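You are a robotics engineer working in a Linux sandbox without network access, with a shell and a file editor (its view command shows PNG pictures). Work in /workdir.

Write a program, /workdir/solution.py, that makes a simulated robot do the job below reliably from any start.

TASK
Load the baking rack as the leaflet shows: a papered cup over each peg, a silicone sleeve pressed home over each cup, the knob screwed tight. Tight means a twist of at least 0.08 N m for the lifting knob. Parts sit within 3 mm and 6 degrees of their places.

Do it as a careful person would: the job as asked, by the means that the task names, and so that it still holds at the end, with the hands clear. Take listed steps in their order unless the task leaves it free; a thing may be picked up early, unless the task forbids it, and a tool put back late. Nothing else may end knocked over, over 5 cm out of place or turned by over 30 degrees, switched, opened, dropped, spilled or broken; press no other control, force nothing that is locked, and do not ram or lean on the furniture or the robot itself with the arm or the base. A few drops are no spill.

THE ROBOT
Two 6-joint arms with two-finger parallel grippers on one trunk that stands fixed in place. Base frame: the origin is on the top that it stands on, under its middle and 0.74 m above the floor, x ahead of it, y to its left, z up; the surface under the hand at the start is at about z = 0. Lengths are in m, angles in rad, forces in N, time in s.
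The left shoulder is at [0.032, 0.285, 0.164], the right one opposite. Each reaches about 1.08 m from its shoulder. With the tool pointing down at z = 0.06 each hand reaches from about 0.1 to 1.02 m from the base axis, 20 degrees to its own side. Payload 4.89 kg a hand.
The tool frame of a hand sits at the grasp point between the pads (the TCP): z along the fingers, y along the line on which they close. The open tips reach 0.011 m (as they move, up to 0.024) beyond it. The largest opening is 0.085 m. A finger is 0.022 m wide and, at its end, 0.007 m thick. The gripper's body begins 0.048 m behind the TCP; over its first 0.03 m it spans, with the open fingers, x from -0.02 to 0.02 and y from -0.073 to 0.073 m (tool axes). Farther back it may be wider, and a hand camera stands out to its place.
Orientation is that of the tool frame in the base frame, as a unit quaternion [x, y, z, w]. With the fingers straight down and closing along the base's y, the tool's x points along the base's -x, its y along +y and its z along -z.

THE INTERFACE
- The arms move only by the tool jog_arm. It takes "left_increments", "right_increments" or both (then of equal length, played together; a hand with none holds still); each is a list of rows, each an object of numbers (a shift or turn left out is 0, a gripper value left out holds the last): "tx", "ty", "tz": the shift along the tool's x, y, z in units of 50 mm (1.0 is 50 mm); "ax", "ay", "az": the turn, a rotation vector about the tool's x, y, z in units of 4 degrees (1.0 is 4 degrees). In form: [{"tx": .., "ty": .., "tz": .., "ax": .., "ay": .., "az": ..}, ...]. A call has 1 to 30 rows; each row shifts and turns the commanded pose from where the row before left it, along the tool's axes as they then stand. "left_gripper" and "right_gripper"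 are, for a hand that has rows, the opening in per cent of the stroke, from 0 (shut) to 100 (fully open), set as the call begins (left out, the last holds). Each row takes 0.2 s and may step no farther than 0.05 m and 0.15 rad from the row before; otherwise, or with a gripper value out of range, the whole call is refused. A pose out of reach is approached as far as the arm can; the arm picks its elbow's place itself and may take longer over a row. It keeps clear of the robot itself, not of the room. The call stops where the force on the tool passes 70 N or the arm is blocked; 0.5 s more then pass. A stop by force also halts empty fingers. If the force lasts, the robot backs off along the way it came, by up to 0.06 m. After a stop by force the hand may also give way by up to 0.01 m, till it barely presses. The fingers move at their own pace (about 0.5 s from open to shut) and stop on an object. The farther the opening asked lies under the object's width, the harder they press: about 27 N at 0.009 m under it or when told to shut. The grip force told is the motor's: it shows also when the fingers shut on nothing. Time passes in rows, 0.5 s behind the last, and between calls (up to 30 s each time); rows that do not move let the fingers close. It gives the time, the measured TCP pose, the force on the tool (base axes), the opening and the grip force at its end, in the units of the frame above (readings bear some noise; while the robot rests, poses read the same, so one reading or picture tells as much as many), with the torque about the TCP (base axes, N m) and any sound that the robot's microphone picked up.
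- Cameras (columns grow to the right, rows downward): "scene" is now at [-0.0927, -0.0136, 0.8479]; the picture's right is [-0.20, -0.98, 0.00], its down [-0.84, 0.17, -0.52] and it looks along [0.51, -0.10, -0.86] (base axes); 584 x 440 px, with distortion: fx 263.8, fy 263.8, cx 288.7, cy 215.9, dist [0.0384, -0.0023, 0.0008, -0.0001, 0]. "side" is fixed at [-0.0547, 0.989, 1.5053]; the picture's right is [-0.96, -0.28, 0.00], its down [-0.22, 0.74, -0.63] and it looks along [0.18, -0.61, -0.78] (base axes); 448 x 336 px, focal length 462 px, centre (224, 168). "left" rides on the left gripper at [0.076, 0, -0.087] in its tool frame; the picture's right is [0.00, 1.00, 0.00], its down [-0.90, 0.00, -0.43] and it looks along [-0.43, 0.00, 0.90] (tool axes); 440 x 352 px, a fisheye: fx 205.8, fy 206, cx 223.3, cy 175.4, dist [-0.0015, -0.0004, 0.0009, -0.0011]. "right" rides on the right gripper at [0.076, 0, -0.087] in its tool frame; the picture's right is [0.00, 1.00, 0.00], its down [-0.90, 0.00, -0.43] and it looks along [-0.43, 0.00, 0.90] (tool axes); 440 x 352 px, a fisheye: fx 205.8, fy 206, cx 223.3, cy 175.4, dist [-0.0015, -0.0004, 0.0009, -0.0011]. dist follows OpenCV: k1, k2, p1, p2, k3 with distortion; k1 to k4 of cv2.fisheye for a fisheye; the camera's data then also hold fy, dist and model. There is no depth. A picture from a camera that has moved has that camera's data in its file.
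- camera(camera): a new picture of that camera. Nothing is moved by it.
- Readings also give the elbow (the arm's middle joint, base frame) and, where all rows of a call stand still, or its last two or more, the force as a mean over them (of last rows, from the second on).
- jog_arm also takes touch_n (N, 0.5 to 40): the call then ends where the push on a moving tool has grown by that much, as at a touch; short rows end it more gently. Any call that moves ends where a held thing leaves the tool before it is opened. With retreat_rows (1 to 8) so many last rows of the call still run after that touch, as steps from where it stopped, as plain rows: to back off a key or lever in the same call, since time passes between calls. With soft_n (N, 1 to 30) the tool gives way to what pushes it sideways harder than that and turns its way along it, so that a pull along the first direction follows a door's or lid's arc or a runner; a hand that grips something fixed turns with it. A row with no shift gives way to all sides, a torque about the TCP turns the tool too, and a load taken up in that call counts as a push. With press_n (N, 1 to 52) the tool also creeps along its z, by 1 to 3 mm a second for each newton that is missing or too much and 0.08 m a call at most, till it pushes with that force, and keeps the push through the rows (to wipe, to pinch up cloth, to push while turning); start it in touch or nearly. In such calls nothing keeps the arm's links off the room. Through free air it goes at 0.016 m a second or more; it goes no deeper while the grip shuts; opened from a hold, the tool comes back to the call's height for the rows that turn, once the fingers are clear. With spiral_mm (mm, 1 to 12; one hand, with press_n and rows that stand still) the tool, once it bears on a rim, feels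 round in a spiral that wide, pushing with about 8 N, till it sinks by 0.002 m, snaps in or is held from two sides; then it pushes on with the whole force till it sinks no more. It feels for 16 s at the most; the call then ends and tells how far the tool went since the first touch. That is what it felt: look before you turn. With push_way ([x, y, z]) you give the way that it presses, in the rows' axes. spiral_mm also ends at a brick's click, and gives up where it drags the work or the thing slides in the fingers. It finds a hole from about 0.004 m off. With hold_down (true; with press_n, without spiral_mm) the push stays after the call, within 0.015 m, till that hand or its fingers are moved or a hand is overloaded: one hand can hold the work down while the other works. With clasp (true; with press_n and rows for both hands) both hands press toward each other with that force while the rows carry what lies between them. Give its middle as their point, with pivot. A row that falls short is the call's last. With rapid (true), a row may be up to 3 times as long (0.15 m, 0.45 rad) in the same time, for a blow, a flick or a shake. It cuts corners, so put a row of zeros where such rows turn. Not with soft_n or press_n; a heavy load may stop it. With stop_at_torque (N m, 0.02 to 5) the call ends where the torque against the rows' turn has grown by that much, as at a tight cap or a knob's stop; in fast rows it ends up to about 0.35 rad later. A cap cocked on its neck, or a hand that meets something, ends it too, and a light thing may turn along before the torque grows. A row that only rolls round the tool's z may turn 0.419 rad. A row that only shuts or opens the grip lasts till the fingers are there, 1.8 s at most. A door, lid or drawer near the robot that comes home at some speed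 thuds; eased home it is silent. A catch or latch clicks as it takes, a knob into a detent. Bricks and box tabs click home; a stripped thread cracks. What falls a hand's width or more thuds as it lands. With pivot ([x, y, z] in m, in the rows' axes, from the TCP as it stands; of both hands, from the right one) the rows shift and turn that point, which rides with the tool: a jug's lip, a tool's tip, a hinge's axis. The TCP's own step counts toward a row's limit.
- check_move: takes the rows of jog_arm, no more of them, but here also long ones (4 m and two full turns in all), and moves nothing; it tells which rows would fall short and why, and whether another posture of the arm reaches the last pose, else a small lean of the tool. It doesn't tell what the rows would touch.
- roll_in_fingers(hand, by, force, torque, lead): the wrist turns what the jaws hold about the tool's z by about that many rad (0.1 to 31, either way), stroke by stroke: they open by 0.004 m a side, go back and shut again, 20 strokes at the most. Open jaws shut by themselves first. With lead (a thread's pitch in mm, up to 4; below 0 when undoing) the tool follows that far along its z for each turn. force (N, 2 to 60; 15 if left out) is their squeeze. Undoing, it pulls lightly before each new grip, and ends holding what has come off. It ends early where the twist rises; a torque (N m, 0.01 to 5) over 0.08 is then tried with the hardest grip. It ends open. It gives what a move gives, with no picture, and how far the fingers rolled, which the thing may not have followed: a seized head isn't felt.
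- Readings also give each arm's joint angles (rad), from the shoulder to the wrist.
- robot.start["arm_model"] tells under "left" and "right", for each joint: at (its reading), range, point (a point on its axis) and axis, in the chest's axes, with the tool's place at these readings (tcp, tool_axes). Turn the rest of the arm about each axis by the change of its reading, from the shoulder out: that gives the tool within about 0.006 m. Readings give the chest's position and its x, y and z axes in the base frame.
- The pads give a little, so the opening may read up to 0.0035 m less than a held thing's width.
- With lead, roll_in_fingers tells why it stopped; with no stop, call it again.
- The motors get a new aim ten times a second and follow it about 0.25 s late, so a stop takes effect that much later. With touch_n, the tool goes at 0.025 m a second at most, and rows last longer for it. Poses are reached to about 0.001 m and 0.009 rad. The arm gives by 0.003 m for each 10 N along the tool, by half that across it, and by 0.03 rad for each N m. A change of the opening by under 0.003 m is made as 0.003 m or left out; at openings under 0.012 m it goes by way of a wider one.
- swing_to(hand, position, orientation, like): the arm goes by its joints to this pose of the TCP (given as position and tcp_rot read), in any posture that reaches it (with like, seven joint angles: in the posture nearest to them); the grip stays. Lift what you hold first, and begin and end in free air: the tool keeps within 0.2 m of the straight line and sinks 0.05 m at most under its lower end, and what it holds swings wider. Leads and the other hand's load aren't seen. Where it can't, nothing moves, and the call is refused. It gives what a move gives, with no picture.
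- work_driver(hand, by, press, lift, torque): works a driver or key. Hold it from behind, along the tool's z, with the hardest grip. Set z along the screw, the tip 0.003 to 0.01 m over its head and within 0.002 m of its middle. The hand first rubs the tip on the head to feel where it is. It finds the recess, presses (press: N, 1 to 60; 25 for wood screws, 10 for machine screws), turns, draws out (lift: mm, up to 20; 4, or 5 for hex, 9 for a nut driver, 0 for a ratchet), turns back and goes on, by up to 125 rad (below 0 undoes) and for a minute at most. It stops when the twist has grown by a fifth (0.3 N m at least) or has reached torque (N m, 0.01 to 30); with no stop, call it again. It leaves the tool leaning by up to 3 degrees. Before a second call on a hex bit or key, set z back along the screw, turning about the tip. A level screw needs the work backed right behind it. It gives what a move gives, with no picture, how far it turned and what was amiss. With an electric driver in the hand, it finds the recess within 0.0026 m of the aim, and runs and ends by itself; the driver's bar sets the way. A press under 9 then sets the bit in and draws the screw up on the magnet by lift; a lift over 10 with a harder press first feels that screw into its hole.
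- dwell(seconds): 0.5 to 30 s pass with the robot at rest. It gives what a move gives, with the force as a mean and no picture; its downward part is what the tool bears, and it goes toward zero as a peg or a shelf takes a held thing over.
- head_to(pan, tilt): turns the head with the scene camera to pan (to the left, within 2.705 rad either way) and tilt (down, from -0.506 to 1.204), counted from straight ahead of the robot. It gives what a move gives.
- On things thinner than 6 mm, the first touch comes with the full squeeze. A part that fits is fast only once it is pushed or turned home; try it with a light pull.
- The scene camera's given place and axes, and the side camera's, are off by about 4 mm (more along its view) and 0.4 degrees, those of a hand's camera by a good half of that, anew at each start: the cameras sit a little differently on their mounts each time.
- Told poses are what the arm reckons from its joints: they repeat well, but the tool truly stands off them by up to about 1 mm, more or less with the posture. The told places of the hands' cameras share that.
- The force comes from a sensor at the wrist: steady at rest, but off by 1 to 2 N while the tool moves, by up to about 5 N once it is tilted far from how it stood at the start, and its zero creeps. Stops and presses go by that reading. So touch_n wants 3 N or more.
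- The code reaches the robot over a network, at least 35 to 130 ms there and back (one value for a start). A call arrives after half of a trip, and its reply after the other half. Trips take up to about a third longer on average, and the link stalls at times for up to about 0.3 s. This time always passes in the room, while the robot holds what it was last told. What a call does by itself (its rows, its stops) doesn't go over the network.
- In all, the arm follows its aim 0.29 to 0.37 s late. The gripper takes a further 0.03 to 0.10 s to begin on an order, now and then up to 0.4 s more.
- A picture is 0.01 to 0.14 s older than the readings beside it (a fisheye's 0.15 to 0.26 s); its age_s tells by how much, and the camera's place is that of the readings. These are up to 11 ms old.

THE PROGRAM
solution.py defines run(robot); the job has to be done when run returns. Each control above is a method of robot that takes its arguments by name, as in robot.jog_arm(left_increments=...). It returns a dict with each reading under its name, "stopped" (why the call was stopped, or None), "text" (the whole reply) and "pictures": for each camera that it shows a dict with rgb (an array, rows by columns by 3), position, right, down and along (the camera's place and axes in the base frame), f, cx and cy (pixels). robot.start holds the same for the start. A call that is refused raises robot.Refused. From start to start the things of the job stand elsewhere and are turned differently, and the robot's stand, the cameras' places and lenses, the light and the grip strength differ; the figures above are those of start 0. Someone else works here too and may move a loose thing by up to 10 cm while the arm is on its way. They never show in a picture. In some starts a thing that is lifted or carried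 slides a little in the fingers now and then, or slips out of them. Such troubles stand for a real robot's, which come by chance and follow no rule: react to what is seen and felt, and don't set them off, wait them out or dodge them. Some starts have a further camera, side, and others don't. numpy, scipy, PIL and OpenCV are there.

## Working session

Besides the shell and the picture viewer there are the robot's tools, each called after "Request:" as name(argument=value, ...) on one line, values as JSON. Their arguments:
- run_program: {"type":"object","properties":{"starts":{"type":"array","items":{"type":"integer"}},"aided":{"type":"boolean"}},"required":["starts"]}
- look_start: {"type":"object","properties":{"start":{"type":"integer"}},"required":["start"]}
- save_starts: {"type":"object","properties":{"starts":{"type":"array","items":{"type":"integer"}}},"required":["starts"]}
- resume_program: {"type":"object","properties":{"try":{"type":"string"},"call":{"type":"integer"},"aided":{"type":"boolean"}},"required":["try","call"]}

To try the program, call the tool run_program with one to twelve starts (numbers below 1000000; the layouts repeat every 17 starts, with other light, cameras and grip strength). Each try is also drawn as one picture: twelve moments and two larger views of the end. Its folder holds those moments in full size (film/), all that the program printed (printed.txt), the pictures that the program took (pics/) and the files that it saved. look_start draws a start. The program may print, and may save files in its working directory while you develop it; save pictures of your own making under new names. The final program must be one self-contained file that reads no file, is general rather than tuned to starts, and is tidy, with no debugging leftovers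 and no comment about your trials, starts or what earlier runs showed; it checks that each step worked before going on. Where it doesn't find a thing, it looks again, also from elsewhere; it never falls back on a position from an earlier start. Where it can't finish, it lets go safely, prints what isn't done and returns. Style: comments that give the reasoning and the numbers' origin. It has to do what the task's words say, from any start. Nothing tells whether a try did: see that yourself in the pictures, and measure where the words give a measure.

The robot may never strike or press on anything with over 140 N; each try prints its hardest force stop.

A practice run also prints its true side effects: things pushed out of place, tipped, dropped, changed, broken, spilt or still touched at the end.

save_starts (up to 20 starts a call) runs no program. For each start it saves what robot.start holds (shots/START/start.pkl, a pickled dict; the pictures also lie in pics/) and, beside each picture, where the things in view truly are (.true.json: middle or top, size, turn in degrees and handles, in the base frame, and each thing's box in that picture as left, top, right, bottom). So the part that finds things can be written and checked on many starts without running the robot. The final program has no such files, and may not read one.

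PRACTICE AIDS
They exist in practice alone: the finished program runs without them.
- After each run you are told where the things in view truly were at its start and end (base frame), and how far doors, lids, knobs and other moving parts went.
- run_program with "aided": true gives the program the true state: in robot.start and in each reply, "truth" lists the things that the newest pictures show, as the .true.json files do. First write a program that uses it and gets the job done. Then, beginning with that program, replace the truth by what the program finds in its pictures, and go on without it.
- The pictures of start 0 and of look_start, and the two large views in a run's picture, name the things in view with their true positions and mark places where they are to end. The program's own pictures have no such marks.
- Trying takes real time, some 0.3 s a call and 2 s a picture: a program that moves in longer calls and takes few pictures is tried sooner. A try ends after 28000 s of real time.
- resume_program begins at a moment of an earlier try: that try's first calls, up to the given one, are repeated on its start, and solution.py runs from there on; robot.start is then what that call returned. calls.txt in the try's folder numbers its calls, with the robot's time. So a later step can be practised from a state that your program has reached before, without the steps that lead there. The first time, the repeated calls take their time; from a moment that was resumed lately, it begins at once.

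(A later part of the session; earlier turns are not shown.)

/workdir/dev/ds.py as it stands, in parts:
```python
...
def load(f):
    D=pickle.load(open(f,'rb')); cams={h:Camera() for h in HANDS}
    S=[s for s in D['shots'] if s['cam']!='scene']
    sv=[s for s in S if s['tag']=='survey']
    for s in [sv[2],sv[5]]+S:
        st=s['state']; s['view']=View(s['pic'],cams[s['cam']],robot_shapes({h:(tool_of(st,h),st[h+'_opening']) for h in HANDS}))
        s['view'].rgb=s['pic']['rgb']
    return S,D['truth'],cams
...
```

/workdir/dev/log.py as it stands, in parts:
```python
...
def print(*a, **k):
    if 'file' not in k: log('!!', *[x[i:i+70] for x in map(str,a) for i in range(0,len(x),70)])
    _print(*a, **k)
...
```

```bash
cd /workdir && cat src/40_vision.py
```

```text
# ------------------------------------------------------------------ pictures

def ramp(value, zero, one):
    return np.clip((value - zero) / (one - zero), 0, 1)


def nudge(six):
    """The small motion for a shift and a rotation vector."""
    return pose(six[:3], cv2.Rodrigues(np.asarray(six[3:], float))[0])


def sample(image, pixels, how=cv2.INTER_LINEAR):
    """The image at any array of pixel places; zero outside."""
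    flat = pixels.reshape(-1, 2).astype(np.float32)
    rows = np.pad(flat, ((0, 1024 - len(flat) % 1024), (0, 0))).reshape(-1, 1024, 2)  # remap wants a 2-d map
    values = cv2.remap(image, rows, None, how).reshape((-1,) + image.shape[2:])[:len(flat)]
    return values.reshape(pixels.shape[:-1] + image.shape[2:])


class Camera:
    """What is learnt about a hand camera: how it sits off its told place, and its colour cast."""

    def __init__(self):
        self.mount = np.eye(4)
        self.board_hue = None


class View:
    """One picture of a hand camera, with the robot's own parts masked."""

    FIELD = 1.09  # rad from the lens's axis; beyond 1.12 the picture is black

    def __init__(self, picture, camera, robot_shapes):
        u, _, v = np.linalg.svd(np.c_[picture["right"], picture["down"], picture["along"]])
        self.told, self.camera = pose(picture["position"], u @ v), camera
        self.focus = np.array([picture["f"], picture["fy"]])
        self.centre = np.array([picture["cx"], picture["cy"]]) - 0.5  # told from the first pixel's corner
        self.distortion = np.r_[picture["dist"][::-1], 1.0]

        rgb = cv2.GaussianBlur(picture["rgb"].astype(np.float32), (0, 0), 0.6)
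        red, green, blue = np.moveaxis(rgb, -1, 0)
        # For edges: linear in the colours, so that blur does not shift them, and with hue
        # weighted up, since a white cup can be just as bright as the board.
        self.colour = np.dstack([rgb.mean(-1), 2 * (red - blue), 2 * green - red - blue]) / np.percentile(rgb, 75)
        self.glare = ramp(rgb.max(-1), 240, 250)  # hue is lost where a colour clips
        # For areas: logs, whose differences hardly change in shadow.
        red, green, blue = np.moveaxis(np.log(rgb + 8), -1, 0)
        self.light, self.hue = green, red - blue
        self.green = ramp(green - (red + blue) / 2, 0.15, 0.35)

        rows, columns = np.indices(rgb.shape[:2])
        in_lens = np.hypot(columns - self.centre[0], rows - self.centre[1]) < self.FIELD * self.focus[0]
        self.free = np.float32(in_lens & ~self.cover(self.ball_points(*shape) for shape in robot_shapes))
        if camera.board_hue is None:  # the board is the bluest large area in the first, wide view
            camera.board_hue = np.percentile(self.hue[(self.free > 0) & (self.green == 0)], 10)

    @property
    def frame(self):
        return self.told @ self.camera.mount

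    @property
    def eye(self):
        return self.frame[:3, 3]

    def project(self, points, frame=None):
        frame = self.frame if frame is None else frame
        local = (points - frame[:3, 3]) @ frame[:3, :3]
        off_axis = np.hypot(local[..., 0], local[..., 1]) + 1e-12
        angle = np.arctan2(off_axis, local[..., 2])
        scale = angle * np.polyval(self.distortion, np.minimum(angle, 1.2) ** 2) / off_axis
        return self.centre + self.focus * local[..., :2] * scale[..., None]

    def ball_points(self, middles, radii):
        """Points round the outlines of balls."""
        circle = ring(1.0, 0.0, np.linspace(0, 2 * np.pi, 12, endpoint=False))
        facing = frame_at(middles, unit(middles - self.eye))
        return carry(facing, radii[:, None, None] * circle).reshape(-1, 3)

    def cover(self, shapes):
        """The pixels covered by convex shapes, each given by points on it."""
        mask = np.zeros(self.hue.shape, np.uint8)
        for points in shapes:
            pixels = self.project(points)
            ahead = np.linalg.norm((pixels - self.centre) / self.focus, axis=1) < 1.7
            if ahead.sum() > 2:
                cv2.fillConvexPoly(mask, cv2.convexHull(np.rint(pixels[ahead]).astype(np.int32)), 1)
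        return mask > 0

    @property
    def warmth(self):
        """0 on the blue board, about 0.25 on white, grey and black things, 1 on the wooden top."""
        return (self.hue - self.camera.board_hue) / 0.55

    def likeness(self, kind):
        """For each pixel, from 0 to 1, how much it looks like that kind of part; None is the board."""
        if kind is SLEEVE:
            return self.green
        if kind is None:
            return (1 - self.green) * ramp(self.warmth, 0.8, 0.5)
        if kind is KNOB:  # darker than what lies round it, by more than a shadow is
            round_it = cv2.morphologyEx(self.light, cv2.MORPH_CLOSE, np.ones((61, 61), np.uint8))
            return (1 - self.green) * ramp(round_it - self.light, 0.25, 0.55)
        return (1 - self.green) * np.maximum(ramp(self.warmth, 0.06, 0.16), self.glare) * ramp(self.warmth, 0.8, 0.6)

    def edges_near(self, pixels, normals, reach):
        """How far along each normal the clearest edge lies, and a weight from 0 to 1 for it."""
        steps = np.arange(-reach - 0.5, reach + 0.51, 0.25)
        places = pixels[:, None] + steps[:, None] * normals[:, None]
        beside = normals[:, None, ::-1] * [0.7, -0.7]  # averaging along the edge evens out grain
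        profile = (sample(self.colour, places + beside, cv2.INTER_CUBIC) + sample(self.colour, places - beside, cv2.INTER_CUBIC)) / 2
        slope, steps = np.linalg.norm(profile[:, 4:] - profile[:, :-4], axis=-1), steps[2:-2]
        slope[:, 1:-1] *= (slope[:, 1:-1] >= slope[:, :-2]) & (slope[:, 1:-1] >= slope[:, 2:])
        slope[:, [0, -1]] = 0
        best = (np.sqrt(slope) * np.exp(-(steps / reach) ** 2 / 2)).argmax(1)
        return steps[best], ramp(slope[np.arange(len(best)), best], 0.02, 0.10)


# ------------------------------------------------------------------ fitting shapes to pictures

def outline(part, eye, bounds_only=False):
    """Points on a round part's visible edges (or only on those that bound it), and the edges' directions."""
    frame = part.frame
    local = (eye - part.foot) @ frame[:3, :3]
    far, bearing = np.hypot(*local[:2]) + 1e-9, np.arctan2(local[1], local[0])
    rims = np.array([(0.0, 0.0), *part.kind.rims, (part.kind.height, 0.0)])
    rise, flare = np.diff(rims, axis=0).T
    # The face between two rims is seen where the cosine of the angle from the eye's bearing is over this.
    limit = (rims[:-1, 1] + flare * (local[2] - rims[:-1, 0]) / np.maximum(rise, 1e-9)) / far
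    points, directions = [], []
    for k, (height, radius) in enumerate(part.kind.rims):
        angles = np.linspace(0, 2 * np.pi, int(radius / 0.0006), endpoint=False)
        below, above = np.cos(angles) > limit[k], np.cos(angles) > limit[k + 1]
        circles = [(radius, angles[below != above if bounds_only else below | above])]
        if part.kind.wall and not bounds_only and (above if k else below).all():
            circles.append((radius - part.kind.wall, angles))
        for circle_radius, seen in circles:
            points.append(ring(circle_radius, height, bearing + seen))
            directions.append(ring(1.0, 0.0, bearing + seen + np.pi / 2))
        if abs(limit[k + 1]) < 1:
            t = (np.arange(int(rise[k + 1] / 0.004))[:, None] + 0.5) * 0.004 / max(rise[k + 1], 1e-9)
            for angle in bearing + np.arccos(limit[k + 1]) * np.array([-1, 1]):
                low, high = ring(rims[k + 1:k + 3, 1], rims[k + 1:k + 3, 0], angle)
                points.append(low + t * (high - low))
                directions.append(0 * t + unit(high - low))
    return carry(frame, np.vstack(points)), np.vstack(directions) @ frame[:3, :3].T


def edges_of(parts, others=()):
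    """A function that gives the parts' edges as an eye sees them, less those that a part hides."""
    def edges(eye):
        found = []
        for part in parts:
            points, directions = outline(part, eye)
            sight = points[:, None] + np.linspace(0.006, 0.126, 16)[:, None] * unit(eye - points)[:, None]
            seen = np.ones(len(points), bool)
            for other in (*parts, *others):
                if other is not part and np.linalg.norm(other.middle - part.middle) < 0.16:
                    seen &= other.distance(sight).min(1) > 0
            found.append((points[seen], directions[seen]))
        return tuple(map(np.vstack, zip(*found)))
    return edges


def polygon_edges(corners):
    t = np.linspace(0.05, 0.95, 24)[:, None]
    points = np.vstack([a + t * (b - a) for a, b in zip(corners, corners[1:])])
    return lambda eye: (points, np.repeat(unit(np.diff(corners, axis=0)), len(t), axis=0))


def in_picture(view, points, directions, frame=None):
    """Pixels of edge points and the edges' normals there."""
    pixels = view.project(points, frame)
    return pixels, unit(view.project(points + 1e-4 * directions, frame) - pixels)[:, ::-1] * [1, -1]


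# How far a fit may move a thing: standard deviations of the shift (m) and the turn (rad), in its frame.
SLIDE = np.array([0.01, 0.01, 1e-6, 1e-6, 1e-6, 0.1])
ANY_WAY = np.array([0.01, 0.01, 0.004, 0.2, 0.2, 1e-6])
MOUNT = np.array([0.002, 0.002, 0.003, 0.004, 0.004, 0.004])  # a good half of 4 mm and 0.4 degrees


def fit(views, edges, frame, spread, reaches=(4, 3, 2, 1.5, 1.5), calibrate=False):
    """Moves edges about a frame until they lie on the pictures' edges, each time looking less far (pixels).
    Gives the motion and the share of the edges that were found. With calibrate, all views are
    from one camera, and its mount is fitted too."""
    def motion(x):
        return frame @ nudge(x[:6]) @ np.linalg.inv(frame)

    def cameras(x):  # as seen from the unmoved edges
        back, mount = np.linalg.inv(motion(x)), nudge(x[6:]) if calibrate else np.eye(4)
        return [back @ view.frame @ mount for view in views]

    spread = np.r_[spread, MOUNT] if calibrate else spread
    x = np.zeros(len(spread))
    for reach in reaches:
        sightings, offsets, weights = [], [], []
        for view, camera in zip(views, cameras(x)):
            points, directions = edges(camera[:3, 3])
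            pixels, normals = in_picture(view, points, directions, camera)
            free = sample(view.free, pixels) > 0.99
            sightings.append((points[free], pixels[free], normals[free]))
            offset, weight = view.edges_near(pixels[free], normals[free], reach)
            offsets.append(offset)
            weights.append(weight)
        offsets, weights = np.concatenate(offsets), np.concatenate(weights)
        slopes = np.transpose([np.concatenate([dot(view.project(points, camera) - pixels, normals)
                                               for view, camera, (points, pixels, normals) in zip(views, cameras(x + step), sightings)])
                               for step in 1e-5 * np.eye(len(x))]) / 1e-5
        step = np.zeros(len(x))
        for _ in range(6):  # least squares with Cauchy weights, so that stray edges count little
            trust = weights / (1 + ((offsets - slopes @ step) / (0.3 * reach)) ** 2)
            step = np.linalg.solve(slopes.T @ (trust[:, None] * slopes) + np.diag(spread**-2.0),
                                   slopes.T @ (trust * offsets) - x / spread**2)
        x += step
    if calibrate:
        views[0].camera.mount = views[0].camera.mount @ nudge(x[6:])
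    return motion(x), (weights * (np.abs(offsets - slopes @ step) < 0.8)).sum() / max(len(weights), 20)


def best_place(views, kind, inside, outside, xs, ys, yaws=(0.0,)):
    """The level frame that puts the inside points on pixels like that kind and the outside points off them,
    with the contrast between the two (1 at best)."""
    frames = flat_frame(*(grid.ravel() for grid in np.meshgrid(xs, ys, yaws)))
    images = [np.dstack([view.likeness(kind) * view.free, view.free]) for view in views]
    shares = []
    for points in (carry(frames, inside), carry(frames, outside)):
        like, free = sum(sample(image, view.project(points)).sum(1) for view, image in zip(views, images)).T
        shares.append((like + 1) / (free + 2))
    contrast = shares[0] - shares[1]
    return frames[contrast.argmax()], contrast.max()


def rectangle(half_x, half_y, z):
    return np.array([(half_x * x, half_y * y, z) for x, y in ((1, 1), (-1, 1), (-1, -1), (1, -1), (1, 1))])


def find_board(views):
    inside, outside = (polygon_edges(rectangle(*(BOARD_HALF[:2] + margin), BOARD_TOP))(None)[0][::3] for margin in (-0.008, 0.008))
    frame, contrast = best_place(views, None, inside, outside, np.arange(0.15, 0.46, 0.008), np.arange(-0.2, 0.21, 0.008), np.radians(np.arange(-12, 13, 3)))
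    motion, found = fit(views, polygon_edges(carry(frame, rectangle(*BOARD_HALF[:2], BOARD_TOP))), frame, SLIDE, (6, 4, 3, 2))
    return motion @ frame if contrast > 0.5 and found > 0.3 else None


def sheet_corners(margin=0.0, length=LEAFLET_LENGTH):
    """The leaflet's front, in its frame: down one side, along the lower edge and up the other."""
    y = LEAFLET_WIDTH / 2 + margin
    return carry(SHEET, np.array([(0, y, length), (0, y, -margin), (0, -y, -margin), (0, -y, length)]))


def find_leaflet(views):
    inside, outside = (polygon_edges(sheet_corners(margin, 0.1))(None)[0][::3] for margin in (-0.008, 0.008))
    frame, contrast = best_place(views, CUP, inside, outside, np.arange(0.36, 0.62, 0.006), np.arange(-0.3, 0.31, 0.012), np.radians(np.arange(-15, 16, 3)))
    motion, found = fit(views, polygon_edges(carry(frame, sheet_corners())), frame, SLIDE, (6, 4, 3, 2))
    return motion @ frame if contrast > 0.5 and found > 0.3 else None


def fit_rack(views, scene, reaches=(4, 3, 2, 1.5, 1.5), calibrate=False, hidden_by=()):
    """Brings the rack's place up to date; False, and no change, if it is not seen there."""
    motion, found = fit(views, edges_of(scene.rack_parts(), [*scene.loose, *hidden_by]), scene.rack, SLIDE, reaches, calibrate)
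    if found > 0.45:
        scene.rack = motion @ scene.rack
    scene.found = found
    return found > 0.45


def find_rack(views, scene):
    """Looks for the rack's plate all over the board, then for the turn of its pegs."""
    angles = np.linspace(0, 2 * np.pi, 32, endpoint=False)
    inside, outside = (ring(PLATE.radius + margin, PLATE_TOP, angles) for margin in (-0.006, 0.010))
    x, y = scene.board[:2, 3]
    place, _ = best_place(views, CUP, inside, outside, x + np.arange(-0.12, 0.12, 0.004), y + np.arange(-0.3, 0.3, 0.004))
    tries = []
    for yaw in np.radians(np.arange(-45, 45, 15)):
        scene.rack = place @ flat_frame(0.0, 0.0, yaw)
        motion, found = fit(views, edges_of(scene.rack_parts()), scene.rack, SLIDE, (5, 3, 2))
        tries.append((found, motion @ scene.rack))
    found, scene.rack = max(tries, key=lambda t: t[0])
    scene.found = found
    return found > 0.3
```

```bash
cd /workdir && cat src/45_parts.py dev/ld.py dev/t11.py dev/ds.py dev/t6.py dev/mont.py; cut -c1-170 runs/010_start0/log.txt | tail -60; tail -5 runs/010_start0/calls.txt; cat shots/0/pics/000_scene.true.json | head -c 1500
```

```text
# ------------------------------------------------------------------ finding the loose parts

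def leaning(tilt, count):
    angles = np.linspace(0, 2 * np.pi, count, endpoint=False)
    return list(ring(np.sin(np.radians(tilt)), np.cos(np.radians(tilt)), angles))


# The ways a part can come to rest: on an end, on the board's edge, propped against something, or on
# its side (the taper adds 6 degrees). The knob's outline is much the same either way up.
CONE_AXES = [UP, -UP] + leaning(18, 8) + leaning(40, 8) + leaning(65, 12) + leaning(96, 16) + leaning(160, 6)
REST_AXES = {CUP: CONE_AXES, SLEEVE: CONE_AXES, KNOB: [UP] + leaning(25, 8) + leaning(55, 8) + leaning(90, 12)[:6]}
# Less tilt than this is none: with one side on the 11 mm board, a part leans by 12 degrees or more, the knob by 20.
LEAST_TILT = {CUP: np.radians(7), SLEEVE: np.radians(7), KNOB: np.radians(12)}
SEEN = 0.5  # a true part scores about 0.6 to 0.9
HOLE = 0.3  # the knob's hole is darker by about 0.9; the middle of its dome is not darker at all
SEARCH_AREA = (np.arange(0.02, 0.64, 0.005), np.arange(-0.53, 0.56, 0.005))


class Sighting:
    """Some views, with maps of how much each pixel looks like one kind of part. Pixels are left
    out where the leaflet (with its drawings of parts), the board's label or the rack could be mistaken for it."""

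    def __init__(self, views, scene, kind):
        self.views, self.scene, self.kind = views, scene, kind
        sheet = carry(scene.leaflet, sheet_corners(0.004))
        strips = np.linspace(sheet[:2], sheet[:1:-1], 9)  # narrow, as the lens bends straight edges
        shapes = [np.linspace(*np.swapaxes(strips[k:k + 2], 0, 1), 8).reshape(-1, 3) for k in range(8)]
        shapes += [part.rim_points() for part in scene.rack_parts() if kind is CUP or part.kind is not PLATE]
        shapes += [carry(scene.board, LABEL)] * (kind is not SLEEVE)
        self.maps = []
        for view in views:
            known = view.free * ~view.cover(shapes)
            self.maps.append(np.float32(np.dstack([view.likeness(kind) * known, known])))

    def spots(self, count):
        """The likeliest places: where a compact patch looks like the part in all views at once."""
        x, y = np.meshgrid(*SEARCH_AREA, indexing="ij")
        points = np.stack([x, y, 0 * x + BOARD_TOP / 2 + self.kind.height / 2], -1)
        like, known = np.moveaxis(sum(sample(image, view.project(points)) for view, image in zip(self.views, self.maps)), -1, 0)
        agreed = (like / (known + 0.3)) ** 2
        blob = ndimage.gaussian_filter(agreed, 2) - ndimage.gaussian_filter(agreed, 6)
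        x, y, _ = np.moveaxis(carry(np.linalg.inv(self.scene.leaflet), points), -1, 0)
        open_top = (x < 0.005) | (np.abs(y) > LEAFLET_WIDTH / 2)
        open_top &= np.hypot(points[..., 0] - SHOULDER[0], np.abs(points[..., 1]) + SHOULDER[1]) > 0.085
        peaks = (blob == ndimage.maximum_filter(blob, 9)) & (blob > 0.06) & open_top
        return points[peaks][np.argsort(-blob[peaks])[:count]]

    def contrast(self, part, middles=None):
        """How well the part's outline parts like pixels from unlike ones (1 at best), with its middle
        at each of the middles, and how much of the outline could be judged (1 for a whole one)."""
        middles = part.middle[None] if middles is None else middles
        gain = judged = 0
        for view, image in zip(self.views, self.maps):
            pixels, normals = in_picture(view, *outline(part, view.eye, bounds_only=True))
            pixels -= view.project(part.middle)
            outward = normals * np.sign(dot(normals, pixels))[:, None] * max(1.5, 0.12 * np.linalg.norm(pixels, axis=1).mean())
            pixels = pixels + view.project(middles)[:, None]
            inner, outer = sample(image, pixels - outward), sample(image, pixels + outward)
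            gain = gain + (inner[..., 0] * outer[..., 1] - outer[..., 0] * inner[..., 1]).mean(1)
            judged = judged + (inner[..., 1] * outer[..., 1]).mean(1)
        return gain / (judged + 0.1), judged

    def hole(self, part, end):
        """How much darker (log) the middle of the knob's foot (end -1) or top (1) is than the face round it."""
        face, darker = part.middle + end * part.axis * KNOB.height / 2, []
        for view in self.views:
            facing, pixel = end * unit(view.eye - face) @ part.axis, view.project(face)
            if facing > 0.45 and sample(view.free, pixel) > 0.99:
                around = carry(frame_at(face, part.axis), ring(0.006, 0.0, np.arange(12) * np.pi / 6))
                near = sample(view.light, pixel + ring(1.0, 0.0, np.arange(6))[:, :2]).min()
                darker.append((np.linalg.norm(view.eye - face), np.percentile(sample(view.light, view.project(around)), 25) - near))
        return min(darker)[1] if darker else None

    def refined(self, part, spread=ANY_WAY):
        """The part fitted to the edges, and a score up to 1 for it."""
        edges = edges_of([part], self.scene.rack_parts())
        motion, found = fit(self.views, edges, frame_at(part.middle, part.axis), spread, (3, 2, 1.5, 1.5))
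        part = part.moved(motion)
        afloat = np.linalg.norm(self.scene.resting(self.kind, part.axis, part.middle) - part.middle)
        return part, (found + self.contrast(part)[0][0]) / 2 - 0.2 * ramp(afloat, 0.004, 0.012)

    def best_at(self, spot):
        """Tries all the ways to rest round a spot and fits the best few. Gives the part and its score."""
        steps = np.arange(-0.015, 0.016, 0.003)
        places = spot + np.array([(x, y, 0) for x in steps for y in steps])
        guesses = []
        for axis in REST_AXES[self.kind]:
            middles = self.scene.resting(self.kind, axis, places)
            contrast, _ = self.contrast(Part.about(self.kind, spot, axis), middles)
            guesses.append((Part.about(self.kind, middles[contrast.argmax()], axis), contrast.max()))
        guesses.sort(key=lambda guess: -guess[1])
        if guesses[0][1] < 0.3:
            return guesses[0][0], 0.0
        part, score = max((self.refined(part) for part, _ in guesses[:4]), key=lambda result: result[1])
        if self.kind is KNOB and ((self.hole(part, 1) or 0) > HOLE or (self.hole(part, -1) or 1) < HOLE):
            part, score = self.refined(Part.about(KNOB, part.middle, -part.axis))
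        if abs(part.axis[2]) > np.cos(LEAST_TILT[self.kind]):
            axis = np.sign(part.axis[2]) * UP
            middles = self.scene.resting(self.kind, axis, part.middle + ring(0.003, 0.0, np.arange(4) * np.pi / 2))
            height = middles[np.abs(middles[:, 2] - part.middle[2]).argmin(), 2]  # at the board's edge: on or off it
            if abs(height - part.middle[2]) < 0.006:
                part, _ = self.refined(Part.about(self.kind, np.r_[part.middle[:2], height], axis), SLIDE)
        return part, score


def find_parts(views, scene, wanted):
    """The loose parts, as many of each kind as wanted at the most, the surest first."""
    candidates, parts = [], []
    for kind, count in wanted.items():
        sighting = Sighting(views, scene, kind)
        candidates += [sighting.best_at(spot) for spot in sighting.spots(count + 4 if count else 0)]
    for part, score in sorted(candidates, key=lambda candidate: -candidate[1]):
        apart = all(other.distance(part.middle) > 0.008 for other in parts)
        if score > SEEN and apart and sum(other.kind is part.kind for other in parts) < wanted[part.kind]:
            parts.append(part)
            part.score = score
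    return parts
exec(open('/workdir/dev/ds.py').read()); exec(open('src/50_motion.py').read()+open('src/60_plan.py').read())
KINDS={k.name:k for k in (CUP,SLEEVE,KNOB,PEG,STUD)}
def shots(run):
    S=pickle.load(open(glob.glob(f'/workdir/runs/{run}*/shots.pkl')[0],'rb')); return S
def view_of(s,mount=None):
    c=Camera(); c.mount=s['mount'] if mount is None else mount; c.board_hue=s['hue']; st=s['state']
    v=View(s['pic'],c,robot_shapes({h:(tool_of(st,h),st[h+'_opening']) for h in HANDS})); v.rgb=s['pic']['rgb']; return v
def scene_of(s):
    sc=Scene(); sc.board,sc.leaflet,sc.rack=s['board'],s['leaflet'],s['rack']; sc.on_peg=[KINDS[k] for k in s['on_peg']]; sc.on_post=KINDS[s['on_post']]
    sc.loose=[Part(KINDS[k],f,a) for k,f,a in s['loose']]; return sc
def arms_of(s):
    class R: start=s['state']
    A=Arms(R,scene_of(s)); return A
def held_of(s): return Part(KINDS[s['held'][0]],*s['held'][1:]).moved(tool_of(s['state'],s['cam']))
def truth_near(s,p):
    c=[t for t in s['truth'] or [] if t['name'].endswith(p.kind.name)]
    return min(c,key=lambda t:np.linalg.norm(t['centre']-p.middle)) if c else None
__name__='x'; exec(open('/workdir/dev/t6.py').read())
exec(open('src/50_motion.py').read()+open('src/60_plan.py').read())
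class R: start={}
for h in HANDS: R.start.update({h+'_position':PARK[h][:3,3],h+'_tcp_rot':[0,1,0,0],h+'_opening':.085})
for f in FILES:
    S,T,sc,V=prep(f); sc.loose=find_parts(V,sc,{SLEEVE:4,CUP:4,KNOB:1}); A=Arms(R,sc); P=Planner(A,sc)
    print(f.split('/')[-2],len(sc.loose))
    for p in sorted(sc.loose,key=lambda p:p.kind.name):
        t,e=match(p,T); sc.on_peg=[{CUP:PEG,SLEEVE:CUP,KNOB:SLEEVE}[p.kind]]*4; t0=time.time()
        try:
            pl=P.plan(p); d=f"{pl.hand} pitch {np.degrees(pl.grip.pitch):.0f} seat {pl.seat} need {P.need} lean {np.degrees(angle_between(pl.pick[:3,2],-UP)):.0f}"
            plain=pl.seat is not None and pl.grip.pitch<.2 and P.need>0 and (pl.hand=='left')==(p.middle[1]>0)
        except Trouble as x: d=str(x); plain=False
        if not plain or np.linalg.norm(e)>5 or abs(np.degrees(p.tilt)-t['tilt'])>5 or p.score<.6: print(f"   {p.kind.name} {p.score:.2f} {p.middle.round(2)} e{np.linalg.norm(e):.0f} {np.degrees(p.tilt):.0f}/{t['tilt']}",d,round(time.time()-t0,1))
import sys,pickle,glob,time
sys.path.insert(0,'/workdir/dev')
from mont import mont
exec(''.join(open(f).read() for f in sorted(glob.glob('/workdir/src/[0-4]*.py'))))
np.set_printoptions(precision=4, suppress=True, linewidth=170)
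def tool_of(st,h): return pose(st[h+'_position'],Rotation.from_quat(st[h+'_tcp_rot']).as_matrix())
def load(f):
    D=pickle.load(open(f,'rb')); cams={h:Camera() for h in HANDS}
    S=[s for s in D['shots'] if s['cam']!='scene']
    sv=[s for s in S if s['tag']=='survey']
    for s in [sv[2],sv[5]]+S:
        st=s['state']; s['view']=View(s['pic'],cams[s['cam']],robot_shapes({h:(tool_of(st,h),st[h+'_opening']) for h in HANDS}))
        s['view'].rgb=s['pic']['rgb']
    return S,D['truth'],cams
def xyz(F): return None if F is None else np.r_[F[:2,3],np.degrees(np.arctan2(F[1,0],F[0,0]))]
def draw(view,pts,s=4,pad=10,box=None):
    u=view.project(pts)
    lo,hi=(np.clip(u.min(0).astype(int)-pad,0,[430,340]),np.clip(u.max(0).astype(int)+pad,10,440)) if box is None else box
    im=cv2.resize(view.rgb[lo[1]:hi[1],lo[0]:hi[0],::-1],None,fx=s,fy=s,interpolation=cv2.INTER_CUBIC)
    for q in (u-lo+.5)*s-.5: cv2.circle(im,(int(round(q[0])),int(round(q[1]))),1,(0,0,255),-1)
    return im
FILES=sorted(glob.glob('/workdir/runs/00[89]_*/shots.pkl'))
exec(open('/workdir/dev/ds.py').read())
import os
def prep(f):
    S,T,cams=load(f); sc=Scene()
    sv=[s['view'] for s in S if s['tag']=='survey']; V=[sv[k] for k in (1,2,4,5)]
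    sc.board=find_board(V); sc.leaflet=find_leaflet(V); find_rack(V,sc)
    for h in HANDS: fit_rack([s['view'] for s in S if s['cam']==h and s['tag'] in('rack','survey')],sc,(5,4,3,2,1.5,1.5),True)
    sc.board=find_board(V); sc.leaflet=find_leaflet(V)
    return S,T,sc,V
def match(p,T):
    c=[t for t in T if t['name'].endswith(p.kind.name)]
    t=min(c,key=lambda t:np.linalg.norm(t['centre']-p.middle)); return t,(p.middle-t['centre'])*1000
if __name__=='__main__':
  for f in FILES:
    S,T,sc,V=prep(f); t0=time.time()
    R=find_parts(V,sc,{SLEEVE:4,CUP:4,KNOB:1}); print(f.split('/')[-2],round(time.time()-t0,1))
    for k in (SLEEVE,CUP,KNOB):
        o=[]
        for p,s in R:
            if p.kind is not k: continue
            t,e=match(p,T)
            o.append(f"{s:.2f} e{np.linalg.norm(e):.0f} {np.degrees(p.tilt):.0f}/{t['tilt']}" if np.linalg.norm(e)<20 else f"({s:.2f} {p.middle[0]:.2f},{p.middle[1]:.2f})" if s else '-')
        print('  ',k.name,' | '.join(o))
import cv2,sys,numpy as np,pickle
def mont(ims,cols,path,scale=1):
    h=max(i.shape[0] for i in ims); w=max(i.shape[1] for i in ims)
    rows=(len(ims)+cols-1)//cols
    M=np.zeros((rows*h,cols*w,3),np.uint8)
    for k,i in enumerate(ims):
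        M[k//cols*h:k//cols*h+i.shape[0],k%cols*w:k%cols*w+i.shape[1]]=i
    if scale!=1: M=cv2.resize(M,None,fx=scale,fy=scale,interpolation=cv2.INTER_CUBIC if scale>1 else cv2.INTER_AREA)
    cv2.imwrite(path,M)
if __name__=='__main__':
    out,cols,scale=sys.argv[1],int(sys.argv[2]),float(sys.argv[3])
    ims=[]
    for f in sys.argv[4:]:
        i=cv2.imread(f); cv2.putText(i,f.split('/')[-1][:-4],(3,14),0,0.45,(0,255,255),1); ims.append(i)
    mont(ims,cols,out,scale)
498s c281 p62 press 22        snap -0.0007
509s c289 p64 close <sleeve [331, -359, 26] 0d 0.00> 0.9078 [0.8038] [0.9804]
509s c289 p64 plan right 5.6 1
514s c292 p64 grip right sleeve 5.6 0.0061 None
521s c296 p65 held 0.8249 [-0.0011 -0.0006 -0.0078] 1.53 0.0055
521s c296 p65 rack [0.3111 -0.0009] 0.6437 0.8597
526s c299 p65 lower 0.0074 True [0.8 -0.3 0.1]
531s c304 p66 rack [0.3113 -0.0005] 0.8891 [<sleeve [273, 37, 47] 0d 0.00> 0.2813]
537s c307 p66 grip right sleeve 0 0.0441 None
539s c308 p66 press 22        snap -0.0005
549s c316 p68 close <sleeve [448, -269, 31] 16d 0.00> 0.9056 [0.8591] [0.9866]
549s c316 p68 plan right 5.6 0
554s c319 p68 grip right sleeve 5.6 0.0061 None
559s c323 p69 held 0.8276 [0.0002 -0.0017 -0.0003] 1.979 0.0061
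559s c323 p69 rack [0.3112 -0.0002] 0.4019 0.8708
566s c326 p69 lower -0.0002 True [0.8 0 0.4]
571s c331 p70 rack [0.3111 -0.0002] 0.764 [<sleeve [350, 37, 47] 0d 0.00> 0.2681]
576s c334 p70 grip right sleeve 0 0.0441 None
578s c335 p70 press 22        snap -0.0011
581s c337 p70 !! Looking again: no clear way for the right hand.
598s c350 p74 parts [<knob [232, -347, 13] 17d 0.79>]
612s c357 p76 close <knob [232, -348, 11] 0d 0.00> 0.6996 [0.4701] [1]
627s c364 p78 close <knob [231, -347, 10] 0d 0.00> 0.7495 [0.6779] [1]
627s c364 p78 plan left 15 None
632s c367 p78 grip left knob 15 0.0315 None
636s c371 p79 held 0.6725 [-0.0013 -0 -0.001] 1.164 0.0315
642s c374 p79 lower 0.0006 True [0.2 -0.6 1.3]
659s c383 p81 close <knob [252, -260, 21] 0d 0.00> 0.789 [0.5899] [1]
659s c383 p81 plan right 0 4
664s c386 p81 grip right knob 0 0.0325 None
670s c390 p82 held 0.4166 [-0.0008 -0.0002 -0] 3.63 0.0325
670s c390 p82 rack [0.311 0.0001] 0.4209 0.831
672s c392 p82 offset [0 0]
674s c393 p82 lower 0.0002 True [-0.8 -0.3 -0.2]
676s c396 p83 rack [0.3112 0] 0.7759 [[0.31 -0.001 0.128] [0.31 0 0.061]]
677s c397 p83 offset [1 0]
680s c398 p83 lower 0.0026 True [-0.5 0 0.7]
682s c401 p84 rack [0.3111 0] 0.7688 [[0.312 -0.001 0.13] [0.31 0 0.061]]
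683s c402 p84 offset [2 0]
685s c403 p84 lower 0.0027 True [-0.3 -0.2 0.7]
687s c406 p85 rack [0.3111 0.0001] 0.7923 [[0.313 -0.001 0.131] [0.31 0 0.061]]
688s c407 p85 offset [3 0]
690s c408 p85 lower 0.0031 True [0.6 -0.1 0.4]
692s c411 p86 rack [0.3112 0] 0.775 [[0.313 -0.001 0.13] [0.31 0 0.061]]
693s c412 p86 offset [4 0]
696s c413 p86 lower 0.003 True [-0.1 0 0.5]
698s c416 p87 rack [0.3109 0.0003] 0.7501 [[0.314 -0.001 0.13] [0.31 0 0.061]]
698s c417 p87 offset [0 2]
701s c418 p87 lower 0.0008 True [-0.2 -2.3 -0.3]
703s c421 p88 rack [0.311 -0.0001] 0.8231 [[0.31 0.001 0.129] [0.31 0 0.061]]
704s c422 p88 offset [0 -2]
706s c423 p88 lower 0.003 True [-0.1 0 0.7]
708s c426 p89 rack [0.3111 0.0002] 0.8058 [[0.31 -0.003 0.13] [0.31 0 0.061]]
709s c427 p89 offset [-2 0]
712s c428 p89 lower 0.0007 True [3.1 0.8 -0.5]
714s c431 p90 rack [0.3107 -0.0002] 0.8144 [[0.308 -0.001 0.129] [0.31 0 0.061]]
715s c432 p90 offset [0 0]
718s c433 p90 lower -0.0008 True [0.1 0.5 0.5]
720s c436 p91 rack [0.3105 -0.0017] 0.797 [[0.311 -0.001 0.127] [0.31 -0.002 0.061]]
722s c437 p91 lower -0.0008 True [0 0.2 0.2]
433 717.7 s jog_arm
434 718.5 s jog_arm
435 719.6 s dwell
436 719.6 s camera
437 722.1 s jog_arm
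{"time_s": 0.0, "things": [{"name": "papered shot cup", "centre": [0.206, 0.29, 0.039], "size": [0.045, 0.045, 0.055], "yaw": 83.0, "tilt": 0, "foot_top_z": [0.011, 0.066], "box": [158, 281, 179, 299]}, {"name": "papered shot cup", "centre": [0.173, 0.187, 0.033], "size": [0.045, 0.045, 0.055], "yaw": 163.0, "tilt": 18, "foot_top_z": [-0.002, 0.068], "box": [196, 286, 213, 301]}, {"name": "papered shot cup", "centre": [0.35, 0.322, 0.039], "size": [0.045, 0.045, 0.055], "yaw": -124.0, "tilt": 0, "foot_top_z": [0.011, 0.066], "box": [150, 240, 170, 258]}, {"name": "papered shot cup", "centre": [0.337, 0.241, 0.039], "size": [0.045, 0.045, 0.055], "yaw": -60.0, "tilt": 0, "foot_top_z": [0.011, 0.066], "box": [177, 239, 194, 257]}, {"name": "silicone sleeve", "centre": [0.24, -0.15, 0.037], "size": [0.052, 0.052, 0.051], "yaw": -170.0, "tilt": 0, "foot_top_z": [0.011, 0.062], "box": [298, 245, 313, 264]}, {"name": "silicone sleeve", "centre": [0.452, -0.087, 0.026], "size": [0.052, 0.052, 0.051], "yaw": -127.0, "tilt": 0, "foot_top_z": [0.0, 0.051], "box": [270, 198, 284, 214]}, {"name": "silicone sleeve", "centre": [0.33, -0.358, 0.026], "size": [0.052, 0.052, 0.051], "yaw": -92.0, "tilt": 0, "foot_top_z": [0.0, 0.051], "box": [348, 213, 365, 231]}, {"name": "silicone sleeve", "centre": [0.446, -0.268, 0.032], "size": [0.052, 0.052, 0.051], "yaw": 160.0, "tilt": 16, "foot_top_z": [-0.002, 0.065], "box": [317, 190, 331, 208]}, {"name": "lifting knob", "centre": [0.231, -0.347, 0
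```

View /workdir/start0/pics/000_scene.png

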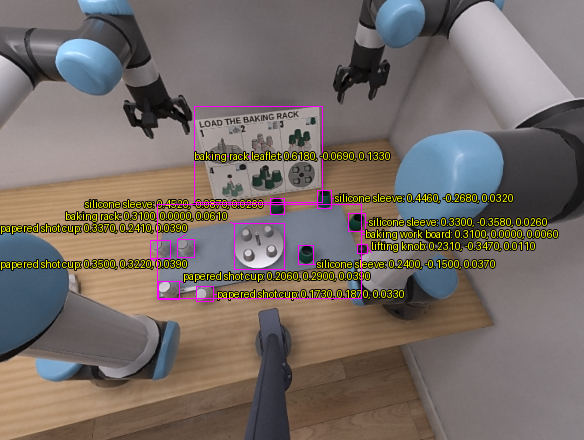

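```bash
cd /workdir && ls v | head -80; ls runs/010_start0 runs/007_start4; cat runs/007_start4/printed.txt | head -40; python - <<'E'
import json
d=json.load(open('shots/0/pics/000_scene.true.json'))
for t in d['things'][8:]: print(t)
print({k:v for k,v in d.items() if k!='things'})
E
```

```text
a.png
b.png
cmdata.pkl
s0.png
scenes0.png
scenes1.png
scenes2.png
runs/007_start4:
calls.txt
film
film.png
pics
printed.txt
shots.pkl
solution.py

runs/010_start0:
calls.txt
film
film.png
log.txt
pics
printed.txt
shots.pkl
solution.py
go right [0.3482 0.0382 0.12  ] err [-0.4 -0.3 -0.6] [-0.0182 -0.2556 -0.3332] F [0.2, -0.4, -0.6] op 0.062 0.1 None t 38.2
   T [('cup', [0.348, 0.039, 0.048], -59.0, 0, [0.021, 0.076]), ('sleeve', [0.348, 0.039, 0.048], -62.0, 0, [0.022, 0.073]), ('rack', [0.31, 0.0, 0.061], -90.0, 0, [0.011, 0.111])]
go right [0.3482 0.0382 0.078 ] err [-0.3 -0.3  0.2] [-0.0877  0.2118  0.178 ] F [0.6, -0.1, -0.4] op 0.062 0.0 None t 39.3
0.047 0.0469 0.0
0.043 0.0439 2.6
0.039 0.0439 18.4
   T [('cup', [0.349, 0.039, 0.048], -60.0, 0, [0.021, 0.076]), ('sleeve', [0.349, 0.038, 0.048], -61.0, 0, [0.022, 0.073]), ('rack', [0.31, 0.0, 0.061], -90.0, 0, [0.011, 0.111])]
   X {'left_mean force': [0.36, 0.45, 0.27], 'right_mean force': [-1.53, -1.24, 15.02], 'heard': 'snap'}
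[0.3493 0.0392 0.0707] None [-2.2, -0.6, 17.1] 0.0449 22.8
   T [('cup', [0.349, 0.039, 0.048], -59.0, 0, [0.02, 0.076]), ('sleeve', [0.349, 0.039, 0.046], -58.0, 0, [0.021, 0.072]), ('rack', [0.31, 0.0, 0.061], -90.0, 0, [0.011, 0.111])]
go right [0.3482 0.0382 0.17  ] err [-1.2 -0.6 -7.1] [0.1058 0.0438 0.0282] F [0.0, -0.1, -0.9] op 0.0601 0.1 None t 48.2
   T [('cup', [0.349, 0.039, 0.048], -59.0, 0, [0.021, 0.076]), ('sleeve', [0.349, 0.039, 0.046], -58.0, 0, [0.021, 0.072]), ('rack', [0.31, 0.0, 0.061], -90.0, 0, [0.011, 0.111])]
go right [ 0.342 -0.136  0.17 ] err [ 0.3 -0.3 -0.2] [-0.1146  0.      0.1146] F [-0.1, -0.3, 0.5] op 0.0601 0.1 None t 50.1
go right [ 0.342 -0.136  0.038] err [0.5 0.  0.8] [-0.3438  0.1146  0.2292] F [-0.2, 0.2, -0.8] op 0.0601 0.1 None t 51.6
0.032 42.2
go right [ 0.342 -0.136  0.17 ] err [-0.6 -0.5  0.3] [-0.1146  0.     -0.2292] F [0.1, -0.2, -0.7] op 0.032 42.5 None t 55.0
go right [0.31  0.    0.145] err [ 0.4  0.6 -0.3] [0.3603 0.2025 0.0501] F [-0.5, -0.6, -0.4] op 0.032 42.3 None t 58.9
[0.754, 0.079, 0.0, 2.032, 2.112, 1.564, -1.447]
go right [0.31 0.   0.12] err [-0.2  0.4 14.3] [ 0.2581  0.2544 -0.052 ] F [-0.8, 3.1, 0.3] op 0.032 42.8 stopped in row 8 (right hand): the force on the tool changed by as much as was asked; the commanded pose now lies on the row's line, as far along as the tool got t 61.0
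   T [('knob', [0.31, 0.0, 0.118], 3.0, 0, [0.107, 0.128]), ('rack', [0.31, 0.0, 0.061], -90.0, 0, [0.011, 0.111])]
0 64.5 [ 0.31   -0.0002  0.1335] None [-2.9, -2.5, 10.6] [-0.03, 0.05, 0.02] 0.032 2.463
   T [('knob', [0.31, 0.0, 0.117], 139.0, 0, [0.106, 0.127]), ('rack', [0.31, 0.0, 0.061], -90.0, 0, [0.011, 0.111])]
1 73.9 [0.3103 0.0006 0.1286] None [-1.5, -3.7, 12.2] [0.1, 0.11, 0.02] 0.0307 2.464
   T [('knob', [0.31, 0.0, 0.116], -85.0, 0, [0.106, 0.127]), ('rack', [0.31, 0.0, 0.061], -90.0, 0, [0.011, 0.111])]
2 83.3 [0.3101 0.0001 0.123 ] None [-2.5, -2.9, 12.6] [0.01, 0.1, 0.03] 0.0317 2.466
   T [('knob', [0.31, 0.0, 0.116], 51.0, 0, [0.105, 0.126]), ('rack', [0.31, 0.0, 0.061], -90.0, 0, [0.011, 0.111])]
3 92.7 [0.3102 0.0001 0.1177] None [-2.2, -2.4, 9.7] [-0.06, 0.09, 0.01] 0.0304 2.464
   T [('knob', [0.31, 0.0, 0.115], -173.0, 0, [0.105, 0.126]), ('rack', [0.31, 0.0, 0.061], -90.0, 0, [0.011, 0.111])]
4 101.5 [0.3102 0.0003 0.1129] None [-2.7, -2.6, 12.7] [-0.04, 0.03, 0.03] 0.0317 2.464
   T [('knob', [0.31, 0.0, 0.114], -37.0, 0, [0.104, 0.125]), ('rack', [0.31, 0.0, 0.061], -90.0, 0, [0.011, 0.111])]
5 111.0 [0.3102 0.     0.1075] None [-2.7, -3.3, 12.1] [0.03, 0.09, 0.03] 0.0304 2.466
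   T [('knob', [0.31, 0.0, 0.114], 99.0, 0, [0.103, 0.124]), ('rack', [0.31, 0.0, 0.061], -90.0, 0, [0.011, 0.111])]
6 119.9 [0.3102 0.0003 0.1021] None [-2.3, -3.0, 11.7] [-0.02, 0.11, 0.01] 0.0314 2.464
   T [('knob', [0.31, 0.0, 0.113], -125.0, 0, [0.103, 0.124]), ('rack', [0.31, 0.0, 0.061], -90.0, 0, [0.011, 0.111])]
7 128.7 [ 0.3102 -0.0002  0.0889] None [-4.6, -4.3, 12.5] [0.06, -0.24, 0.04] 0.03 2.466
   T [('knob', [0.31, 0.0, 0.113], 8.0, 0, [0.102, 0.123]), ('rack', [0.31, 0.0, 0.061], -90.0, 0, [0.011, 0.111])]
8 138.4 [0.3101 0.0005 0.0841] None [-2.1, -2.6, 10.5] [0.15, -0.03, 0.02] 0.0297 2.466
   T [('knob', [0.31, 0.0, 0.112], 144.0, 0, [0.101, 0.123]), ('rack', [0.31, 0.0, 0.061], -90.0, 0, [0.011, 0.111])]
   X {'stopped in row 10 (right hand)': 'the torque grew by the amount asked; the commanded pose is now the measured one'}
9 148.0 [0.3101 0.0002 0.08  ] stopped in row 10 (right hand): the torque grew by the amount asked; the commanded pose is now the measured one [0.5, 0.4, -0.4] [0.02, 0.03, -0.13] 0.0333 0.742
{'name': 'lifting knob', 'centre': [0.231, -0.347, 0.011], 'size': [0.032, 0.032, 0.021], 'yaw': -10.0, 'tilt': 0, 'foot_top_z': [0.0, 0.021], 'box': [357, 244, 367, 253]}
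{'name': 'baking rack leaflet', 'centre': [0.618, -0.069, 0.133], 'size': [0.42, 0.193, 0.265], 'yaw': -91.0, 'tilt': 0, 'foot_top_z': [0.0, 0.265], 'box': [194, 106, 322, 202]}
{'name': 'baking rack', 'centre': [0.31, 0.0, 0.061], 'size': [0.17, 0.17, 0.1], 'yaw': -90.0, 'tilt': 0, 'foot_top_z': [0.011, 0.111], 'box': [234, 223, 284, 269]}
{'name': 'baking work board', 'centre': [0.31, 0.0, 0.006], 'size': [0.66, 0.23, 0.011], 'yaw': -90.0, 'tilt': 0, 'foot_top_z': [0.0, 0.011], 'box': [157, 204, 361, 298]}
{'time_s': 0.0}
```

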